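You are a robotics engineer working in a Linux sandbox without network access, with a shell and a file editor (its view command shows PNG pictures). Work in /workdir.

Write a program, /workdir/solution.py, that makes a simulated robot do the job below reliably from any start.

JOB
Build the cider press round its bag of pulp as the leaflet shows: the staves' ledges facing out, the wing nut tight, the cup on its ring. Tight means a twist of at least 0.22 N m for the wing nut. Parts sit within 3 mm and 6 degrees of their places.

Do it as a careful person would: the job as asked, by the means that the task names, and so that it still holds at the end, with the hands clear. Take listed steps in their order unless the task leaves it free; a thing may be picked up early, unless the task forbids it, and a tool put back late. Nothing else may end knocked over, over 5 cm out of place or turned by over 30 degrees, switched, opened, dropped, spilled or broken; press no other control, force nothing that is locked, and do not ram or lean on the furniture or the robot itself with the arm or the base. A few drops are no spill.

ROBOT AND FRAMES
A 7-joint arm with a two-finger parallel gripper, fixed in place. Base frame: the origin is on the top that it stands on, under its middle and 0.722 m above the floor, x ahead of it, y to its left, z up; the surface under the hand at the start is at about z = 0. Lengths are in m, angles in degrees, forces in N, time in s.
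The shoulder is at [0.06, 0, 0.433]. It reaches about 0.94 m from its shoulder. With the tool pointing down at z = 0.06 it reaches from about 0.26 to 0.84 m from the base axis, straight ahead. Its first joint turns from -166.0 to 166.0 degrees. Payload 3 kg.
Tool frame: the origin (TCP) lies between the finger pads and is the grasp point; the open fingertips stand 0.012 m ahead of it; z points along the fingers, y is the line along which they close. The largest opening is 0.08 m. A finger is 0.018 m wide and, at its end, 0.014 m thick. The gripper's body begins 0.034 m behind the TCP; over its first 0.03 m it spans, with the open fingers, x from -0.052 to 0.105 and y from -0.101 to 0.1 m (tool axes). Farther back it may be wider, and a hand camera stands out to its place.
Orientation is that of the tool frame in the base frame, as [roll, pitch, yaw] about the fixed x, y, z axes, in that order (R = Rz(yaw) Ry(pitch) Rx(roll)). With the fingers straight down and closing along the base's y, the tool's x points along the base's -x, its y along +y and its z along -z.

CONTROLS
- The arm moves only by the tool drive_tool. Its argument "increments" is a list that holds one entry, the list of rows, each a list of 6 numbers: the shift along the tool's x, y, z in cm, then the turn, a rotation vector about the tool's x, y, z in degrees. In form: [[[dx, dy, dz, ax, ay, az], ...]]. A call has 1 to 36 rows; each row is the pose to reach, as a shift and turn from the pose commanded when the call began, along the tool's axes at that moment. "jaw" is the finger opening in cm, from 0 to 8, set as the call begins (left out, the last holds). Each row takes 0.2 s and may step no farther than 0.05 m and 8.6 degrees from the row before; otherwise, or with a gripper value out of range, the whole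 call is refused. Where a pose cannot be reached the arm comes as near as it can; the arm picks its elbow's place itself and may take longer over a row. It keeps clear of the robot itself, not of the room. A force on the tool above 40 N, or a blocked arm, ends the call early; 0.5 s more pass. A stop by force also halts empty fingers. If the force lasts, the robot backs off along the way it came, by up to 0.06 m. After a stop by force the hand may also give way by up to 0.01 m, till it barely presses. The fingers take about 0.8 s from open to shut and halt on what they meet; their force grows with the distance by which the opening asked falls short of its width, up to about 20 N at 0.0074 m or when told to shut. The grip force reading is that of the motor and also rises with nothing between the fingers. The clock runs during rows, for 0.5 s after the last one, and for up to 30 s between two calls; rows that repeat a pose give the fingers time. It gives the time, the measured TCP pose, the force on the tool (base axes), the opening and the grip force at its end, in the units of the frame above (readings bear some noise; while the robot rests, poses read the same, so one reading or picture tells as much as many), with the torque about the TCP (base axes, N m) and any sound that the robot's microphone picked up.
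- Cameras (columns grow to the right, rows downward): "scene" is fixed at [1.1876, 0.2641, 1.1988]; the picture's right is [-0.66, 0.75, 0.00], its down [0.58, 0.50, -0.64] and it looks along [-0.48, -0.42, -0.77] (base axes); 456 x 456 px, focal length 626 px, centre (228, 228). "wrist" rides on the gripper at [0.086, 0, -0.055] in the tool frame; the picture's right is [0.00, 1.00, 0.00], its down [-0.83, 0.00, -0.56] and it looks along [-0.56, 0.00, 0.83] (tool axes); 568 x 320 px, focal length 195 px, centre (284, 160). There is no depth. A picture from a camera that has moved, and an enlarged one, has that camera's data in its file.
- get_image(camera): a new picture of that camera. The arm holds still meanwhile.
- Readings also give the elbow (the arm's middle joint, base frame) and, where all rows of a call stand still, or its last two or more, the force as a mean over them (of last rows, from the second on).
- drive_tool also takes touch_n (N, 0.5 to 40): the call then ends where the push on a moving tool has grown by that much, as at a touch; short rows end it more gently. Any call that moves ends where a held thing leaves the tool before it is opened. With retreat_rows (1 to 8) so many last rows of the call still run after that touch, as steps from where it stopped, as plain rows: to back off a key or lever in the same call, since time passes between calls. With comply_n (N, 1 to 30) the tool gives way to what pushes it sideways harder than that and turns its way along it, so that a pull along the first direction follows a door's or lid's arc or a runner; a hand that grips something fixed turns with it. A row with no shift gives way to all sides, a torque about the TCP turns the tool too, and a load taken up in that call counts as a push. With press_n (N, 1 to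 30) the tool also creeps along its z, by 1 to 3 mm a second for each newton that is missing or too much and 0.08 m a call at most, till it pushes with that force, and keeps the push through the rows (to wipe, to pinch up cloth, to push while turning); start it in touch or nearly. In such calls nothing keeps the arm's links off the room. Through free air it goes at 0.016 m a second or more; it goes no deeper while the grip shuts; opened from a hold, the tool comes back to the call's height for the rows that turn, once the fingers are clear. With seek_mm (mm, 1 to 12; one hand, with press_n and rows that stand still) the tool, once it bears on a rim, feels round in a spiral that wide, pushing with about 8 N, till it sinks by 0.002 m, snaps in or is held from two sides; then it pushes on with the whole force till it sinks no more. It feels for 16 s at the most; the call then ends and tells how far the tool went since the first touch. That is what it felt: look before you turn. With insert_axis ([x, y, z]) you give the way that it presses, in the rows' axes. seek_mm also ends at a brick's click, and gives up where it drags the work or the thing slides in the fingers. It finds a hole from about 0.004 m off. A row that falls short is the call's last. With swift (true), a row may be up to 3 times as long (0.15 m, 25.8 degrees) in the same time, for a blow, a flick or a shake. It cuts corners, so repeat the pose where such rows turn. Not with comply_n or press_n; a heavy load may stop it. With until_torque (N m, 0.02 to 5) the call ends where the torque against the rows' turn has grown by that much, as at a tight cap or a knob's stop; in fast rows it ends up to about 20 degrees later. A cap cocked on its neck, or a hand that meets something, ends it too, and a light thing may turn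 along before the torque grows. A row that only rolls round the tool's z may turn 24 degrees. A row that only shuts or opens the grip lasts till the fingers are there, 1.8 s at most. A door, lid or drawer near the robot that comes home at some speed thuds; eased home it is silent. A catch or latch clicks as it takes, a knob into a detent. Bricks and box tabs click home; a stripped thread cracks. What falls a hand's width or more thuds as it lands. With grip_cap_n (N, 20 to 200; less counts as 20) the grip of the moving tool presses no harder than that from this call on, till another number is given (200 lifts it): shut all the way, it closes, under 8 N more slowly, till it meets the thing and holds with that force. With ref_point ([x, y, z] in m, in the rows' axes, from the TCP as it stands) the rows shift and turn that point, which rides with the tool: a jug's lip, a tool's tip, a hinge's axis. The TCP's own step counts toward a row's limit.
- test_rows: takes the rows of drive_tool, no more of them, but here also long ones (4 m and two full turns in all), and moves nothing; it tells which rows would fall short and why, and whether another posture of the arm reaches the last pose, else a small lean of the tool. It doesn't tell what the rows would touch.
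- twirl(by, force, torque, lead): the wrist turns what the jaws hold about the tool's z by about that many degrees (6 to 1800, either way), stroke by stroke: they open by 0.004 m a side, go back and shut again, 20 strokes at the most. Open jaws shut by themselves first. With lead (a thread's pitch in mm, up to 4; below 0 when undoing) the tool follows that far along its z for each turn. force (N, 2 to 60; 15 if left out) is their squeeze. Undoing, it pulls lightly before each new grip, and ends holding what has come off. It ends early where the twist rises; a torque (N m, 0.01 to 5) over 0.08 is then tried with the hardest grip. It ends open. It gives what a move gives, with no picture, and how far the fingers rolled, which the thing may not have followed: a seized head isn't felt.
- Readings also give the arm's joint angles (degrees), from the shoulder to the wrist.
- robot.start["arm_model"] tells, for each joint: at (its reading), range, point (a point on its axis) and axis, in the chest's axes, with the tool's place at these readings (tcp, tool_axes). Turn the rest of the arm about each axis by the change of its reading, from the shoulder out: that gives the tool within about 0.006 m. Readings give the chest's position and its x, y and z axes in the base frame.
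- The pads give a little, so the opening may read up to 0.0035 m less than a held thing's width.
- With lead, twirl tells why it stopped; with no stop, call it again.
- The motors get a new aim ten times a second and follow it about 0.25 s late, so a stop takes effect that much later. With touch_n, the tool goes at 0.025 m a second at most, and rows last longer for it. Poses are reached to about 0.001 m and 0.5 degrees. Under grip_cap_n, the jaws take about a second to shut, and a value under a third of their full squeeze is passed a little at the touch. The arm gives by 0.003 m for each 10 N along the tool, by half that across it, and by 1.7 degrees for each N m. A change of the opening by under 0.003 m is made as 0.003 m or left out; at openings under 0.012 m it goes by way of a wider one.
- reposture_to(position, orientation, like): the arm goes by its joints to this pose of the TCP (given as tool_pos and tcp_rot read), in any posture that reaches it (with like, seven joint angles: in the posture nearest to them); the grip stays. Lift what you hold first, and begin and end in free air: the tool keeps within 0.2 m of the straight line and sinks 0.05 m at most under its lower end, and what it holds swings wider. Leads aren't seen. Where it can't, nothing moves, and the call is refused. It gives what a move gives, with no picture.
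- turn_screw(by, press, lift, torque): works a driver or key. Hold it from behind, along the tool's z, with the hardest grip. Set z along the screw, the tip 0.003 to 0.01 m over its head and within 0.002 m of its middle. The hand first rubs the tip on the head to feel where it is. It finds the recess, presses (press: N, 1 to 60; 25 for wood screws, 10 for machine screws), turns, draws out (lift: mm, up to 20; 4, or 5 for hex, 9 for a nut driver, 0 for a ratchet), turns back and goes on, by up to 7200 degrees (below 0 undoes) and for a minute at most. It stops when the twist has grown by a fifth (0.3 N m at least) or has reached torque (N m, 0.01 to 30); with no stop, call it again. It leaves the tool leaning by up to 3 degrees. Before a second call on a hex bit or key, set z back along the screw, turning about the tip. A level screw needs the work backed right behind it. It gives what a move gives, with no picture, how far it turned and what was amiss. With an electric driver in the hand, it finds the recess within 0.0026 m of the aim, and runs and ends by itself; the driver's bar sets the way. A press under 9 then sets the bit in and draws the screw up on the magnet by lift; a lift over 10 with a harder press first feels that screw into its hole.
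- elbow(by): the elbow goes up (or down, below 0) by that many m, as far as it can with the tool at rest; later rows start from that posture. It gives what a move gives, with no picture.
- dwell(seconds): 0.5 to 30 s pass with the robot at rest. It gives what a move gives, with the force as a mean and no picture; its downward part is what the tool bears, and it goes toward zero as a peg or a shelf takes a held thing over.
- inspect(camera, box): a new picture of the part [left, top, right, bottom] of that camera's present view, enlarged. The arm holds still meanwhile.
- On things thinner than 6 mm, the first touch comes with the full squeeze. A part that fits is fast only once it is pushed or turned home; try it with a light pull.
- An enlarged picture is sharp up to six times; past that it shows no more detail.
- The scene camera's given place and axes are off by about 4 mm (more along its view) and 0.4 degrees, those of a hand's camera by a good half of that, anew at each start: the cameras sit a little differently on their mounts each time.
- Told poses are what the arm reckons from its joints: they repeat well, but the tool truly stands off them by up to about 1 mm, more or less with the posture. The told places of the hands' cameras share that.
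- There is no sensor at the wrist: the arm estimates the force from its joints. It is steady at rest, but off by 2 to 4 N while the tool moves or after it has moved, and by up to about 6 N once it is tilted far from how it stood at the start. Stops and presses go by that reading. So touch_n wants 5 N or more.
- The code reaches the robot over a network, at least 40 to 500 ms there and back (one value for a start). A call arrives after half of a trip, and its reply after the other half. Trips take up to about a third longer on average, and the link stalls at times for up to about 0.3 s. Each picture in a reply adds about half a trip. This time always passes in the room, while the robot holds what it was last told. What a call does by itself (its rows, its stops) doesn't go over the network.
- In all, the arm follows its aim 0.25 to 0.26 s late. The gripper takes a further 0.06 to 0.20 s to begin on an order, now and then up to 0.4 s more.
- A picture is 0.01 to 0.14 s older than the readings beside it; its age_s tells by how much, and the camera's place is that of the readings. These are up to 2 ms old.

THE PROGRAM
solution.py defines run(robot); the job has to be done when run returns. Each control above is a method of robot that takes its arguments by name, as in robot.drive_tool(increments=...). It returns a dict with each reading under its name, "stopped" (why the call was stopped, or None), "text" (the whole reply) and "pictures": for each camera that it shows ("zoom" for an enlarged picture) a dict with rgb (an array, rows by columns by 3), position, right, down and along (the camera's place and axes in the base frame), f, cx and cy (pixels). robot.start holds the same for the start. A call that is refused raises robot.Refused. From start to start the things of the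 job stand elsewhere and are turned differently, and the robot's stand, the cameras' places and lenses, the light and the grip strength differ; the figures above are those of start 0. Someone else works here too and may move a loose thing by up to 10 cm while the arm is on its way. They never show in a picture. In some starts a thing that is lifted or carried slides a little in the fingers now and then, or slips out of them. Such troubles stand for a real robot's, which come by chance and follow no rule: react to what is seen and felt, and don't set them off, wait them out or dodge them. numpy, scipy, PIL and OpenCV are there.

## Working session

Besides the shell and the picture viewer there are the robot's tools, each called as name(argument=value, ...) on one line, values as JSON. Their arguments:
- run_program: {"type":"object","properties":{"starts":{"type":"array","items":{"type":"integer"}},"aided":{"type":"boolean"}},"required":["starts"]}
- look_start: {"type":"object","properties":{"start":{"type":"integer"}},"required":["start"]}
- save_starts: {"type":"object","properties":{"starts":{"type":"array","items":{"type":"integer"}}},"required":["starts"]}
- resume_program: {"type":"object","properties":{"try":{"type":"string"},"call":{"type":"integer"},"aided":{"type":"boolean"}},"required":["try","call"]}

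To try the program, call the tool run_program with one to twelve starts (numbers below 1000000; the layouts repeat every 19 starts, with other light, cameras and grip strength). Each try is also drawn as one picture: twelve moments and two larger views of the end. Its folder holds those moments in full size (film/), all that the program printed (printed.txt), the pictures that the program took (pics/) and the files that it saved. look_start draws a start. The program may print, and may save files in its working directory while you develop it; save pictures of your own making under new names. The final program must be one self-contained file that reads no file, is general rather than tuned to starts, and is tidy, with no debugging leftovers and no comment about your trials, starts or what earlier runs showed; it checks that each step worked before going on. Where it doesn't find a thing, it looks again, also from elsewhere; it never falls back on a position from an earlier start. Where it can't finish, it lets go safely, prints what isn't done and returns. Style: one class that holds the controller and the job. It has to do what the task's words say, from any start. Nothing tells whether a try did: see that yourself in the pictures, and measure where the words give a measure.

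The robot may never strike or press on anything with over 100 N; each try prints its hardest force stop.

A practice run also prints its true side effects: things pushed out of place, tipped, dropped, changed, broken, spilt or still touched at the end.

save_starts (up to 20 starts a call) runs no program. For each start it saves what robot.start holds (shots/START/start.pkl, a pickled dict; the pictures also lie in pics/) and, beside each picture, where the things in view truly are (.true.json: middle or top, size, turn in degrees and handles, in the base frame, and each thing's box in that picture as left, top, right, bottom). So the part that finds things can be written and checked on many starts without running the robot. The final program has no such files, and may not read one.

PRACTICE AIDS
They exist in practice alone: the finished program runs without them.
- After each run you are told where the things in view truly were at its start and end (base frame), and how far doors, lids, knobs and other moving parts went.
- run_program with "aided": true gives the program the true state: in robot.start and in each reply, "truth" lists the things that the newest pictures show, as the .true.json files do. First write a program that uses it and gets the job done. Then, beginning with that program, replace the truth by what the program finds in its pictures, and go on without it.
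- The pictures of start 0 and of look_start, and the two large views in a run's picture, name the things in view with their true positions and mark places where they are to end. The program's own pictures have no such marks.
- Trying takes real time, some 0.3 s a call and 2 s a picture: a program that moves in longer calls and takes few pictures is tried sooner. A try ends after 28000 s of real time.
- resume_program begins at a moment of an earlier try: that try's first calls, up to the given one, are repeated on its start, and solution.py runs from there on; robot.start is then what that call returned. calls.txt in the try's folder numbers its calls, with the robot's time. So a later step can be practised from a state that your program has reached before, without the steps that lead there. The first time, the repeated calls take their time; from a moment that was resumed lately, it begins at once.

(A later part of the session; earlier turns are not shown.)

```bash
cd /workdir; cat tools/creep.py | head -40; timeout 100 python3 tools/creep.py 2>&1 | cut -c1-150 | tail -70
```

```text
import glob,re,numpy as np,os
num=lambda s:[float(x) for x in re.findall(r'-?\d+\.?\d*(?:e-?\d+)?',s)]
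def cen(v,name):
    y=np.radians(v[5]); return np.array(v[:2])+(29.3*np.array([np.cos(y),np.sin(y)]) if name=='h' else 0)
for f in sorted(glob.glob('/workdir/runs/0[45]*_start*/log.txt')):
    L=open(f).read().split('\n')
    st=[l for l in L if re.match(r'stand \[[-\d .]+\]\[',l)]
    F=[l for l in L if l.startswith('  final half') or l.startswith('  final block')]
    if not st or len(F)!=4: continue
    cur=None; seat={}
    for l in L:
        if l.startswith('== '): cur=l.split()[2]
        if l.startswith('  in seat') and cur in('half','block'):
            v=num(l)[:6]; k=('h',abs(v[5])<90) if v[2]<160 else ('b',v[1]>0); seat[k]=v
    out={}
    for l in F:
        v=num(l)[:6]; k=('h',abs(v[5])<90) if 'half' in l else ('b',v[1]>0)
        if k in seat: out[k]=(*(cen(v,k[0])-cen(seat[k],k[0])),(v[5]-seat[k][5]+90)%180-90)
    g=[num(l)[2] for l in L if l.startswith('  gripped')]; nn=sum(l.startswith('    nudged') for l in L)
    s=num(st[0]); print(f[14:26].replace('start',''),'yaw%5.0f'%s[5],'g%3.0f n%2d'%(np.median(g),nn),' | '.join('%4.1f %4.1f %4.1f'%out.get(k,(9,9,9)) for k in(('h',True),('h',False),('b',True),('b',False))))
043_117 yaw  145 g 34 n15  0.7  0.3  0.4 | -0.9 -0.3  0.4 | -0.6  0.1  0.4 |  0.0  0.3  0.2
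043_118 yaw  104 g 43 n 5 -0.2 -1.8 -0.4 | -0.1 -1.7  0.1 | -0.4 -1.5  0.7 |  0.1 -2.0  0.2
043_123 yaw -134 g 24 n 9  0.8 -0.3 -0.3 |  0.0  1.3  0.3 | -0.1 -0.6  0.3 | -0.2  0.4  0.3
043_124 yaw  -89 g 30 n10  0.6 -0.1 -0.1 |  0.3 -0.2  0.0 | -0.2 -0.1  0.5 | -0.2  0.3 -0.1
043_125 yaw -136 g 26 n 4  0.6  0.6  0.8 |  0.1  0.2  0.5 |  0.4  0.7  0.1 |  0.4  0.4 -0.1
043_126 yaw  -90 g 30 n 9  0.5 -0.4 -0.1 |  0.5 -0.5  0.4 | -0.2 -0.2  0.0 | -0.1  0.1  0.2
043_128 yaw -134 g 24 n 8  0.0  0.0  0.0 | -0.3  0.3 -0.3 | -0.2  0.3  0.2 | -0.3 -0.4 -0.1
043_129 yaw  -90 g 27 n10 -0.1  0.4  0.2 |  0.0 -0.4  0.0 | -0.6  0.0  0.0 | -0.2  0.3  0.2
043_130 yaw  -91 g 20 n 9  0.2 -0.0 -0.2 |  0.6 -0.5  0.2 | -0.6 -0.5 -0.1 | -0.5  0.0  0.1
043_131 yaw  -90 g 27 n 9  0.7  1.4  0.9 |  0.3  1.0  0.5 | -0.7  1.5  0.6 | -0.1  1.1  0.7
043_132 yaw -135 g 37 n15 -0.1  0.9  0.0 | -0.3 -0.6  0.1 |  0.0 -0.5 -0.1 |  0.1  0.4  0.3
047_133 yaw  179 g 41 n 9  0.6 -0.3 -0.3 |  0.1  0.3 -0.2 |  0.2 -0.1  0.5 |  0.2  0.3  0.0
047_134 yaw  -91 g 45 n 4  0.5  0.8  0.7 |  0.6 -0.3  0.8 | -0.6 -0.4  0.2 | -0.3 -0.3 -0.5
047_135 yaw  159 g 40 n11  0.2  0.3  0.1 | -0.7 -0.3 -0.3 | -0.3 -0.7 -0.1 | -0.3 -0.4  0.0
047_137 yaw  105 g 39 n 5  0.2  0.0 -0.5 |  0.1  0.1  0.1 | -0.7 -0.3  0.7 | -0.2 -0.2  0.6
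047_138 yaw  180 g 44 n 9  0.1  1.2  0.0 |  0.3  0.1  0.9 | -0.6 -0.4 -0.2 |  0.1  1.1  0.3
047_139 yaw  -91 g 34 n 8 -0.1  0.4 -0.4 |  0.2 -0.1  0.0 | -0.4 -0.2  0.3 | -0.2  0.5  0.2
047_140 yaw -153 g 20 n 9  0.6  1.0 -0.1 | -0.3 -0.6 -0.3 |  0.2 -0.4  0.6 |  0.3  0.3  0.2
047_141 yaw  -90 g 20 n 4 -0.1  0.1 -0.4 |  0.0 -0.6  0.6 | -0.4  0.2  0.0 | -0.1  1.9 -0.2
047_142 yaw -134 g 43 n10 -0.2 -0.3 -0.1 |  0.1  1.1  0.0 | -1.0  0.7  0.3 | -0.1  0.2  0.2
047_144 yaw -136 g 28 n 8  0.7  0.8 -0.3 |  0.2 -0.3 -0.2 |  0.1 -0.7  0.4 |  0.1 -0.3  0.5
050_145 yaw  -90 g 31 n 9  0.0  0.6 -0.1 | -0.2  1.0  0.0 | -0.5  0.0  0.7 |  0.1  1.1  1.1
050_147 yaw -134 g 32 n 3 -0.5 -0.2  0.0 |  0.4 -0.0  0.6 | -0.5  0.5  0.4 | -0.3  0.1  0.5
050_148 yaw  -90 g 40 n 5  0.1 -0.6 -0.2 | -0.3 -0.2 -0.2 |  0.0 -1.2 -0.1 |  0.1  0.2  0.1
050_149 yaw  -91 g 33 n10  0.1  0.2  0.1 |  0.6 -0.7  0.5 | -0.3 -0.4 -0.1 |  1.0  0.6  0.4
050_150 yaw  -90 g 21 n14  0.1 -0.5  0.4 |  0.5 -0.9  0.7 |  0.0 -0.3 -0.5 |  0.0  0.6  0.1
050_151 yaw -135 g 34 n11  0.0 -0.2  0.2 |  0.4 -0.3 -0.1 |  0.2  0.3  0.0 |  0.1  0.1 -0.3
050_152 yaw  179 g 32 n 9 -0.2 -0.7 -0.1 | -0.2 -0.3 -0.2 | -0.2 -0.9 -0.1 |  0.1 -0.8  0.1
050_153 yaw  -91 g 36 n 9 -0.2 -1.9 -2.3 |  0.6  0.2  0.4 |  0.5  0.5  0.1 |  0.1  0.6  0.4
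050_154 yaw  159 g 26 n10  0.1  0.2  0.0 | -0.4 -1.1  1.5 | -1.0 -0.3  0.4 | -0.4 -0.5  0.4
050_155 yaw  145 g 44 n 5  0.1 -0.4  0.2 | -0.4 -0.4  0.3 | -0.1 -1.1  0.6 |  0.1 -0.5  0.2
050_156 yaw  105 g 22 n 5  0.0 -0.8  0.0 | -0.4  0.3 -0.8 | -0.8  0.1  0.4 |  0.2  0.0  1.4
053_157 yaw  180 g 40 n10  0.3  0.0  0.0 |  0.4 -0.7  0.0 |  0.1 -0.1  0.4 |  0.8 -0.1  0.1
053_158 yaw  -91 g 22 n 8  0.3 -0.3  0.0 |  0.4  0.1 -0.2 | -0.3  0.2  0.2 | -0.6  1.1  0.1
053_159 yaw -153 g 23 n 9  0.2  0.9  0.0 |  0.1 -0.3 -0.3 | -0.1 -0.3  0.1 |  0.2 -0.1  0.2
053_160 yaw  -90 g 42 n16 -0.3  1.3  0.6 | -0.4  5.1 -1.9 |  0.8  2.3 -3.1 | -0.3  3.2 -2.0
053_161 yaw -134 g 22 n 5  1.2  0.5 -0.2 |  0.2  0.5 -0.7 |  0.3 -0.2 -0.2 |  0.2  0.0 -0.2
053_162 yaw  -89 g 37 n10  0.4  0.5  0.0 |  1.0 -0.4  0.0 | -0.3  0.3 -0.3 |  0.1  1.3  1.1
053_163 yaw -136 g 39 n 9  0.7  0.7  0.0 | -0.0  0.0  0.1 |  0.4  0.3  0.2 |  0.4  0.4  0.3
053_164 yaw  -90 g 39 n 9  2.9  4.0  3.0 | -0.1 -0.6  0.4 | -1.4  1.0  4.7 |  1.9  1.0  5.8
053_165 yaw   -1 g 39 n 9  1.2 -0.6  0.0 | -0.2 -1.0 -0.2 |  0.0 -0.8  0.1 |  0.2 -0.9 -0.3
053_166 yaw -134 g 23 n10  0.2 -0.2  0.0 |  0.1  0.0 -0.4 |  0.4 -0.5  0.1 | -0.1 -0.5  0.0
053_167 yaw  -90 g 31 n10  0.2  1.0  0.1 |  0.7  0.6  0.2 |  0.1  0.4  0.3 |  0.6  0.6  0.2
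053_168 yaw  -91 g 29 n10 -0.1  0.4  0.1 |  0.6 -0.9  0.2 | -0.3 -0.4  0.1 |  0.1  0.0  0.3
```

```bash
cd /workdir; cmp solution.py /tmp/solution_054.py && cp -r dev /tmp/dev_bak_054; cat > solution.py <<'E'
def run(robot):
    t = robot.start["time"]
    def call(label, rows, **k):
        nonlocal t
        r = robot.drive_tool(increments=[rows], **k)
        print(label, round(r["time"] - t, 2), r["width"], r["ft_torque"], r["stopped"])
        t = r["time"]
    S = [0] * 6
    def R(a): return [0, 0, 0, 0, 0, a]
    for _ in range(2):
        call("still only, no jaw", [S])
        call("shut only", [S], jaw=0)
        call("open only", [S], jaw=8)
        call("still+turn, no jaw", [S, R(22), R(44)])
        call("still+turn, shut", [S, R(-22), R(-44)], jaw=0)
        call("still+turn, open", [S, R(22), R(44)], jaw=8)
        call("turn, shut", [R(-22), R(-44)], jaw=0)
        call("open to 4", [S], jaw=4)
        call("still+turn, to 3", [S, R(22), R(44)], jaw=3)
        call("still+shift, open", [S, [1, 0, 0, 0, 0, -8], [0, 0, 0, 0, 0, -16]], jaw=8)
E
```

```text
(no output)
```

run_program(starts=[0])

```text
start 0: the program ran to its end; ended at 33 s after 20 calls; force stops 0; side effects: none; picture: runs/055_start0/film.png
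truly, at the start (base frame, m): press stand middle [0.391, -0.297, 0.12], turned 179.0 degrees; stave middle [0.863, -0.202, 0.062], turned -141.0 degrees; stave middle [0.489, -0.188, 0.062], turned 172.0 degrees; stave middle [0.526, -0.436, 0.062], turned 2.0 degrees; stave middle [0.622, -0.452, 0.062], turned -120.0 degrees; stave middle [0.596, -0.068, 0.007], turned 180.0 degrees; stave middle [0.751, -0.128, 0.053], turned -167.0 degrees; stave middle [0.709, -0.386, 0.062], turned 76.0 degrees; stave middle [0.537, -0.07, 0.007], turned -28.0 degrees; hoop middle [0.816, -0.361, 0.017], turned 86.0 degrees; half plate middle [0.2, -0.204, 0.023], turned 179.0 degrees; half plate middle [0.118, -0.203, 0.023], turned 179.0 degrees; packing block middle [-0.005, -0.281, 0.019], turned -7.0 degrees; packing block middle [0.142, -0.363, 0.019], turned 113.0 degrees; iron disc middle [0.03, -0.181, 0.015], turned 179.0 degrees; enamel cup middle [0.327, -0.141, 0.027], turned -73.0 degrees
truly, at the end (base frame, m): press stand middle [0.391, -0.297, 0.12], turned 179.0 degrees; stave middle [0.863, -0.202, 0.062], turned -141.0 degrees; stave middle [0.489, -0.188, 0.062], turned 172.0 degrees; stave middle [0.526, -0.436, 0.062], turned 2.0 degrees; stave middle [0.622, -0.452, 0.062], turned -120.0 degrees; stave middle [0.596, -0.068, 0.007], turned 180.0 degrees; stave middle [0.751, -0.128, 0.053], turned -167.0 degrees; stave middle [0.709, -0.386, 0.062], turned 76.0 degrees; stave middle [0.537, -0.07, 0.007], turned -28.0 degrees; hoop middle [0.816, -0.361, 0.017], turned 86.0 degrees; half plate middle [0.2, -0.204, 0.023], turned 179.0 degrees; half plate middle [0.118, -0.203, 0.023], turned 179.0 degrees; packing block middle [-0.005, -0.281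, 0.019], turned -7.0 degrees; packing block middle [0.142, -0.363, 0.019], turned 113.0 degrees; iron disc middle [0.03, -0.181, 0.015], turned 179.0 degrees; enamel cup middle [0.327, -0.141, 0.027], turned -73.0 degrees
still only, no jaw 0.8 0.08 [0.0, 0.01, 0.01] None
shut only 1.8 0.0 [-0.01, 0.02, 0.0] None
open only 1.7 0.0796 [0.0, 0.02, 0.0] None
still+turn, no jaw 1.4 0.0796 [0.33, 0.14, -0.07] None
still+turn, shut 1.9 0.0 [-0.28, 0.27, -0.16] None
still+turn, open 2.2 0.0797 [0.08, 0.36, -0.2] None
turn, shut 1.6 0.0 [-0.06, 0.06, -0.22] None
open to 4 1.4 0.04 [-0.06, 0.05, -0.21] None
still+turn, to 3 1.5 0.03 [-0.02, -0.07, -0.29] None
still+shift, open 2.1 0.0798 [0.16, -0.14, -0.28] None
still only, no jaw 1.0 0.0798 [0.13, -0.12, -0.29] None
shut only 1.7 0.0 [0.13, -0.12, -0.29] None
open only 1.8 0.08 [0.13, -0.14, -0.29] None
still+turn, no jaw 1.3 0.08 [-0.06, 0.27, -0.13] None
still+turn, shut 1.9 0.0 [-0.24, -0.17, -0.14] None
still+turn, open 2.0 0.08 [-0.06, -0.05, -0.11] None
turn, shut 1.7 0.0 [-0.09, 0.1, -0.08] None
open to 4 1.5 0.04 [-0.1, 0.08, -0.07] None
still+turn, to 3 1.5 0.03 [0.04, 0.08, -0.15] None
still+shift, open 2.2 0.08 [-0.1, 0.15, -0.1] None
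```

```bash
cd /workdir; cp /tmp/solution_054.py solution.py; python3 - <<'E'
import sys; sys.path.insert(0,'/workdir/dev')
from ed import *
# nudges: shut and turn in one call
sub('p8_job','''            aside += 0.15 * Y * self.jaws(0).clip(-3, 3)
            tool, driven = self.tool, abs(self.width - grip.width) < 0.004
            if driven and (low or stalls or wary):
                self.move(self.aim @ turn(Z, 36), swing=20)
                log("    nudged", self.torque, self.width)
            elif driven:
                self.wind()
            driven, wary = driven and not self.stopped, 3 if self.stopped else max(wary - 1, 0)
''','''            tool = self.tool
            if low or stalls or wary:
                self.move(self.aim, self.aim @ turn(Z, 44), swing=23, jaw=0)
                log("    nudged", self.torque, self.width, self.reply["grip_force"])
            else:
                aside += 0.15 * Y * self.jaws(0).clip(-3, 3)
                if abs(self.width - grip.width) < 0.004:
                    self.wind()
            driven, wary = abs(self.width - grip.width) < 0.004 and not self.stopped, 3 if self.stopped else max(wary - 1, 0)
''')
cut('p8_job','    def adjust(self, part','    def deliver(self','''    def adjust(self, part, place, tool, drop, least=0.0013, most=0.012):
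        """Grips a part again as the hand left it at that pose, and slides it to its place, till it is seen to be there.

        Once the nut is tight, the fingers hold on as briefly as they can.
        """
        for attempt in range(3):
            error = np.linalg.norm(self.level_shift(part, part.pose, self.stand.pose @ place))
            if part.lost or not least + 0.25 * MM * attempt < error < most or angle(part.pose[:3, 2], self.stand.pose[:3, 2]) > 4:
                return
            tool = pose(self.level_shift(part, tool @ self.hold, part.pose)) @ tool
            self.move(tool @ shift(z=-0.03))
            if self.feel(tool, 0.003, 8) > 0.003:
                self.move(self.above)
                return
            centred = pose(tool[:3, 1] * (inverse(tool) @ self.tool)[1, 3]) @ part.pose
            self.held, self.hold = part, inverse(self.tool) @ centred
            step = self.level_shift(part, centred, self.stand.pose @ place) * self.tight
            self.move(self.aim, pose(step) @ self.aim, stride=0.012, jaw=0)
            for _ in range(2):
                step = self.level_shift(part, self.tool @ self.hold, self.stand.pose @ place)
                log("  adjust", 1000 * step, self.force, self.width)
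                if np.linalg.norm(step) > (1.2 if self.tight else 0.5) * MM and not self.stopped:
                    self.feel(pose(step) @ self.aim, max(0.001, np.linalg.norm(step) / 11), 8)
            tool = self.aim
            self.release(drop)
            self.measure_placed(part, [make_thing(part.name, part.pose)])

''')
sub('p8_job','''    def check_blocks(self, blocks):''','''    def check_hoop(self):
        """The hoop sways with the staves at a touch. Once it is on, this looks at it again and centres it if need be."""
        hoop = next(t for t in self.things if t.name == "hoop")
        slide = hoop.seat and self.plan_slide(hoop, hoop.pose, hoop.seat.pose)
        if slide:
            log("== %.0f" % self.reply["time"], "check hoop", show(slide.grip.pose), slide.opening, slide.joints[-1].round())
            self.jaws(slide.opening)
            self.travel(slide.joints[-1])
            self.grip, self.hold = slide.grip, inverse(slide.grip.pose)
            self.measure_placed(hoop, [make_thing("hoop", hoop.pose)], 2.5)
            self.adjust(hoop, hoop.seat.pose, hoop.pose @ slide.grip.pose, slide, 0.002)
            self.recover()

    def check_blocks(self, blocks):''')
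sub('p8_job','''        move, self.shunned, setbacks = None, [], 0
''','''        move, self.shunned, setbacks, jolted = None, [], 0, seat.name == "wing nut"
''')
sub('p8_job','''                    move, setbacks = self.plan(self.candidates(seat.name, move), seat, move), 0
''','''                    if jolted:
                        jolted = False
                        self.check_hoop()
                    move, setbacks, jolted = self.plan(self.candidates(seat.name, move), seat, move), 0, True
''')
sub('p8_job','''self.plan_slide(self.stand.pose @ spot.pose, self.clutter(cup)) for spot''','''self.plan_slide(cup, self.stand.pose @ spot.pose, LEAFLET[-1].pose) for spot''')
sub('p8_job','''self.plan_slide(cup.pose, self.clutter(cup)), None''','''self.plan_slide(cup, cup.pose, LEAFLET[-1].pose), None''')
sub('p8_job','''tool, slide, 0.07)''','''tool, slide, 0.0017, 0.07)''')
cut('p7_plan','    def plan_slide(self','    def plan_tip(self','''    def plan_slide(self, part, at, place):
        """The best grip and way to slide a part from that pose to its place on the stand."""
        home, clutter, slides, self.caution = pose((self.stand.pose @ place - at)[:3, 3]) @ at, self.clutter(part), [], 1.0
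        for grip in grips_for(part.name):
            if grip.final and (len(slides) < 20 or grip.cost < slides[0].grip.cost + 1):
                above = at @ grip.pose @ shift(z=-0.08) @ inverse(grip.pose)
                slide = self.station(part.name, [[above, at, home]], grip, clutter, True)
                if slide and self.hand_room(at @ grip.pose, slide.opening, clutter, 70) > 0.003:
                    slides.append(Record(**vars(slide), grip=grip))
        return min(slides, key=lambda slide: slide.cost + slide.grip.cost, default=None)

''')
E
python3 dev/build.py; cat dev/t_state.py | head -40
python3 - <<'E'
import glob,re
nums=lambda l:[float(x) for x in re.findall(r'-?\d+\.\d*',l)]
for f in sorted(glob.glob('/workdir/runs/053_start*/log.txt')):
    L=open(f).read().split('\n'); cur=None; s=[]
    for l in L:
        if l.startswith('== '): cur=l.split()[2]
        if l.startswith('  in seat') and cur=='hoop': s.append(nums(l)[:3])
    print(f[14:26], s, [nums(l)[:3] for l in L if 'final hoop' in l])
E
```

```text
2427 lines
"""helpers: job from a state pickle; why a part can't be picked"""
import sys; sys.path.insert(0,'/workdir/dev')
from devlib import *
from collections import Counter
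G=load(*ALL); globals().update(G)
np.set_printoptions(suppress=True,precision=2,linewidth=150,legacy='1.25')
def getjob(run,n):
    d=pickle.load(open(glob.glob('/workdir/runs/%s*'%run)[0]+'/state%02d.pk'%n,'rb'))
    job=CiderPress(Record(start=pickle.load(open('/workdir/shots/0/start.pkl','rb'))))
    job.things=[make_thing(n,p) for n,p,s in d['things']]
    for t,(n,p,s) in zip(job.things,d['things']): t.seat=LEAFLET[s[0]] if s else None
    job.mat,job.stand=job.things[1],next(t for t in job.things if t.name=='stand'); return job
def why(c,th):
    cl=c.clutter(th); C=Counter(); L=[]
    for g in grips_for(th.name):
        tool=th.pose@g.pose
        if tool[2,2]>-.45 or not clears_part(th.name,g): continue
        J=c.postures(tool); r=c.hand_room(tool,min(.08,g.width+.007),cl,70)
        ok=c.served(th.name,site(th.pose),g,cl) is not None
        C[(len(J)>0,r>.0025*c.caution,ok)]+=1; L.append((r,angle(tool[:3,2],-Z),g.width,g.pose[:3,3]*1000,len(J),ok))
    print(th.name,show(th.pose),'ik,hand,served:',dict(C))
    for l in sorted(L,key=lambda l:-l[0])[:4]: print('   hand %.1f tilt %.0f w %.0f'%(l[0]*1e3,l[1],l[2]*1e3),*l[3:])
if __name__=='__main__':
    job=getjob(sys.argv[1],int(sys.argv[2])); seat=LEAFLET[int(sys.argv[3])]
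    for th in job.candidates(seat.name,None):
        for job.caution in (1,.3): why(job,th)
def jobview(run,pattern):
    """job as it was at the first logged view after that log line; returns job, part"""
    R=glob.glob('/workdir/runs/%s*'%run)[0]; L=open(R+'/log.txt').read(); n=int(L[L.index(pattern):].split('[view ')[1].split(']')[0])
    d=pickle.load(open('%s/v%03d.pk'%(R,n),'rb'))
    job=CiderPress(Record(start=pickle.load(open('/workdir/shots/0/start.pkl','rb'))))
    part=make_thing(*d['things'][0]); job.things=[make_thing(*t) for t in d['others']]+[part]
    job.mat,job.stand=job.things[1],next(t for t in job.things if t.name=='stand'); return job,part
def sketch(job,part,S=1500,half=.17):
    c=middle_of(part); n=int(2*half*S); im=np.full((n,n,3),255,np.uint8)
    def px(p): return np.c_[(half-(p[:,1]-c[1]))*S,(half-(p[:,0]-c[0]))*S].astype(np.int32)
    cv2.polylines(im,[px(carry(job.mat.pose,np.array([[-.469,-.259,0],[.469,-.259,0],[.469,.259,0],[-.469,.259,0]])))],True,(0,160,0),1)
    for t in job.things:
        P=carry(t.pose,t.shape.skin); P=P[P[:,2]<.29]; P=P[np.argsort(P[:,2])]
        for p,q in zip(P,px(P)):
053_start157 [[-0.1, 1.3, 149.5]] [[0.6, 1.3, 149.1]]
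053_start158 [[-0.6, 0.5, 149.6]] [[0.2, 0.6, 149.2]]
053_start159 [[0.5, -1.6, 149.3], [-0.4, 0.9, 149.3]] [[0.5, -0.0, 148.4]]
053_start160 [[-0.6, 0.4, 149.7]] [[0.0, 4.0, 149.3]]
053_start161 [[-0.3, -0.1, 149.0]] [[1.2, 0.6, 149.1]]
053_start162 [[0.9, 0.2, 149.1]] [[1.2, 0.6, 149.2]]
053_start163 [[-0.7, -0.3, 149.1]] [[0.2, -0.0, 149.1]]
053_start164 [[0.8, 0.5, 149.5]] [[0.8, 0.3, 149.3]]
053_start165 [[0.4, -0.2, 149.5]] [[-0.1, -0.3, 149.1]]
053_start166 [[0.0, 1.1, 148.8]] [[0.6, 0.9, 149.1]]
053_start167 [[-0.2, 1.1, 149.2]] [[0.5, 0.8, 149.2]]
053_start168 [[-0.7, 0.0, 149.5]] [[0.1, -0.1, 149.3]]
```

```bash
cd /workdir; export OMP_NUM_THREADS=1 OPENBLAS_NUM_THREADS=1; cat > dev/t_hoopslide.py <<'E'
import sys,time; sys.path.insert(0,'/workdir/dev')
from t_state import *
for s in range(157,169):
    out=[]
    for n in (9,14):
        try: job=getjob('053_start%d'%s,n)
        except Exception as e: out.append(str(e)[:30]); continue
        hoop=next(t for t in job.things if t.name=='hoop'); t=time.time()
        sl=hoop.seat and job.plan_slide(hoop,hoop.pose,hoop.seat.pose)
        if sl:
            tool=hoop.pose@sl.grip.pose
            out.append('n%d tilt %.0f room %.1f open %.0f cost %.1f grip %s %.1fs'%(n,angle(tool[:3,2],-Z),sl.room*1e3,sl.opening*1e3,sl.cost,(sl.grip.pose[:3,3]*1e3).round(),time.time()-t))
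        else: out.append('n%d none %.1fs'%(n,time.time()-t))
    print(s,*out,sep=' | ',flush=True)
E
timeout 300 python3 -u dev/t_hoopslide.py 2>&1 | tail -14
```

```text
157 | n9 tilt 20 room 5.6 open 22 cost 1.7 grip [-83.   0.  14.] 0.8s | n14 tilt 20 room 5.6 open 22 cost 1.7 grip [-83.   0.  14.] 0.5s
158 | n9 tilt 20 room 5.4 open 22 cost 1.7 grip [83.  0. 14.] 0.7s | n14 tilt 20 room 5.4 open 22 cost 1.7 grip [83.  0. 14.] 0.5s
159 | n9 tilt 20 room 5.6 open 22 cost 1.7 grip [-83.   0.  14.] 0.7s | n14 tilt 20 room 5.6 open 22 cost 1.7 grip [-83.   0.  14.] 0.5s
160 | n9 tilt 20 room 6.5 open 22 cost 1.6 grip [83.  0. 14.] 0.6s | n14 tilt 20 room 6.5 open 22 cost 1.6 grip [83.  0. 14.] 0.5s
161 | n9 tilt 20 room 5.5 open 22 cost 2.1 grip [83.  0. 14.] 0.7s | n14 tilt 20 room 5.5 open 22 cost 2.1 grip [83.  0. 14.] 0.5s
162 | n9 tilt 20 room 5.2 open 22 cost 1.8 grip [-83.   0.  14.] 0.5s | n14 tilt 20 room 5.2 open 22 cost 1.8 grip [-83.   0.  14.] 0.6s
163 | n9 tilt 20 room 6.6 open 22 cost 1.5 grip [-83.   0.  14.] 0.7s | n14 tilt 20 room 6.6 open 22 cost 1.5 grip [-83.   0.  14.] 0.5s
164 | n9 tilt 21 room 6.3 open 22 cost 1.6 grip [-83.   0.  14.] 0.5s | n14 tilt 21 room 6.3 open 22 cost 1.6 grip [-83.   0.  14.] 0.5s
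165 | n9 tilt 20 room 5.6 open 22 cost 1.7 grip [83.  0. 14.] 0.5s | n14 tilt 20 room 5.6 open 22 cost 1.7 grip [83.  0. 14.] 0.4s
166 | n9 tilt 20 room 7.0 open 22 cost 1.5 grip [-83.   0.  14.] 0.5s | n14 tilt 20 room 7.0 open 22 cost 1.5 grip [-83.   0.  14.] 0.4s
167 | n9 tilt 20 room 5.9 open 22 cost 1.6 grip [83.  0. 14.] 0.5s | n14 tilt 20 room 5.9 open 22 cost 1.6 grip [83.  0. 14.] 0.4s
168 | n9 tilt 20 room 5.7 open 22 cost 1.7 grip [-83.   0.  14.] 0.5s | n14 tilt 20 room 5.7 open 22 cost 1.7 grip [-83.   0.  14.] 0.4s
```

```bash
cd /workdir; cat dev/dbg.py | head -60; df -h /workdir | tail -1; du -sh runs | tail -1
```

```text
import pickle, os, time, warnings
warnings.filterwarnings('ignore',message='Gimbal')
np.set_printoptions(suppress=True, linewidth=200, legacy='1.25')
def _r(x):
    if isinstance(x,(np.ndarray,float,np.floating)): return np.round(x,4 if np.abs(x).max(initial=0)<0.1 else 2)
    if isinstance(x,(list,tuple)): return [_r(y) for y in x]
    return x
import builtins,sys
_live=os.path.basename(os.getcwd())[:3].isdigit()
_out=open('log.txt','w') if _live else sys.stdout
def print(*a,**k):
    if _live and 'file' not in k: builtins.print(*a,file=_out,flush=True)
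    builtins.print(*a,**k)
def log(*a):
    builtins.print(*[str(_r(x)).replace('the force on the tool changed by as much as was asked; the commanded pose now lies on the row\'s line, as far along as the tool got','TOUCH') for x in a],file=_out,flush=True)
def show(T):
    return '%s%s'%((T[:3,3]*1000).round(1),Rotation.from_matrix(T[:3,:3]).as_euler('xyz',degrees=True).round(1))
_n=[0]
def log_view(tag,view,things,others):
    if not os.path.basename(os.getcwd())[:3].isdigit(): return
    _n[0]+=1; log('   [view %d]'%_n[0])
    cv2.imwrite('v%03d.png'%_n[0],view.image[...,::-1].astype(np.uint8))
    pickle.dump(dict(tag=tag,view={k:v for k,v in vars(view).items() if k not in('image','blockers','mask')},things=[(t.name,t.pose) for t in things],
        others=[(t.name,t.pose) for t in others if not any(t is x for x in things)],blockers=[b.shape.high[1] for b in view.blockers]),open('v%03d.pk'%_n[0],'wb'))
_k=[0]
def log_state(job):
    _k[0]+=1
    log('## state',_k[0],'time',job.reply['time'],'cpu %.0f'%time.process_time())
    pickle.dump(dict(mount=job.mount,footing=job.footing,things=[(t.name,t.pose,[i for i,s in enumerate(LEAFLET) if s is t.seat]) for t in job.things],time=job.reply['time'],
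        held=[i for i,t in enumerate(job.things) if t is job.held],hold=job.hold,grip=job.grip,start=dict(arm_model=job.robot.start['arm_model'],pictures=job.robot.start['pictures'])),open('state%02d.pk'%_k[0],'wb'))
def log_swing(job,joints):
    d=np.abs(job.joints-joints).max()
    if d>3: log('   swing off',d,job.joints.round(),joints.round(),job.stopped)
def log_views(tag,views,things,others):
    for v in views[:4]: log_view(tag,v,things,others)
def log_likeness(fits,views):
    if len(views)<3 and views[0].f>400: log('    likeness',[round(t.support,2) for t in fits])
def log_stop(job,reply):
    job.reply=reply; job.torque=np.array(reply['ft_torque'])
    if job.stopped and 'changed by as much' not in job.stopped and 'torque grew' not in job.stopped: log('  STOP',job.reply['time'],job.stopped,job.width,job.force)
def log_move(job,m,seat):
    if hasattr(m,'fetch'): log('== %.0f'%job.reply['time'],'RAKE',show(m.thing.pose),'to',show(m.end),'hoop',[show(a) for a in m.fetch.drop.way],'grip',show(m.fetch.grip.pose),m.fetch.drop.joints.round(),job.caution,'cpu %.0f'%time.process_time())
    elif not m.goal: log('== %.0f'%job.reply['time'],seat.name,'DRAG',show(m.thing.pose),'to',show(m.tools[-1]),m.opening,m.joints[1].round(),job.caution)
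    else: log('== %.0f'%job.reply['time'],seat.name,'seat' if m.goal.seat else 'stage',show(m.thing.pose),'grip',show(m.grip.pose),m.pick.joints[1].round(),m.drop.joints[1].round(),job.caution,'cpu %.0f'%time.process_time())
def log_truth(job,tag=''):
    if 'truth' not in job.robot.start: return
    T=job.robot.get_image(camera='scene')['truth']+job.robot.get_image(camera='wrist')['truth']
    log('  truth',tag,sorted({(t['name'][-7:],*np.round(1000*np.array(t['centre'])).astype(int).tolist(),t.get('yaw')) for t in T if not tag or tag in t['name']},key=str))

def log_trace(e):
    import traceback
    if type(e) not in (InterruptedError,LookupError): print('TRACE',traceback.format_exc())
/dev/vda        252G   18G   65G  22% /
16G	runs
```

```bash
cd /workdir; python3 dev/build.py; python3 -c "import ast;ast.parse(open('solution.py').read())"
```

```text
2427 lines
```

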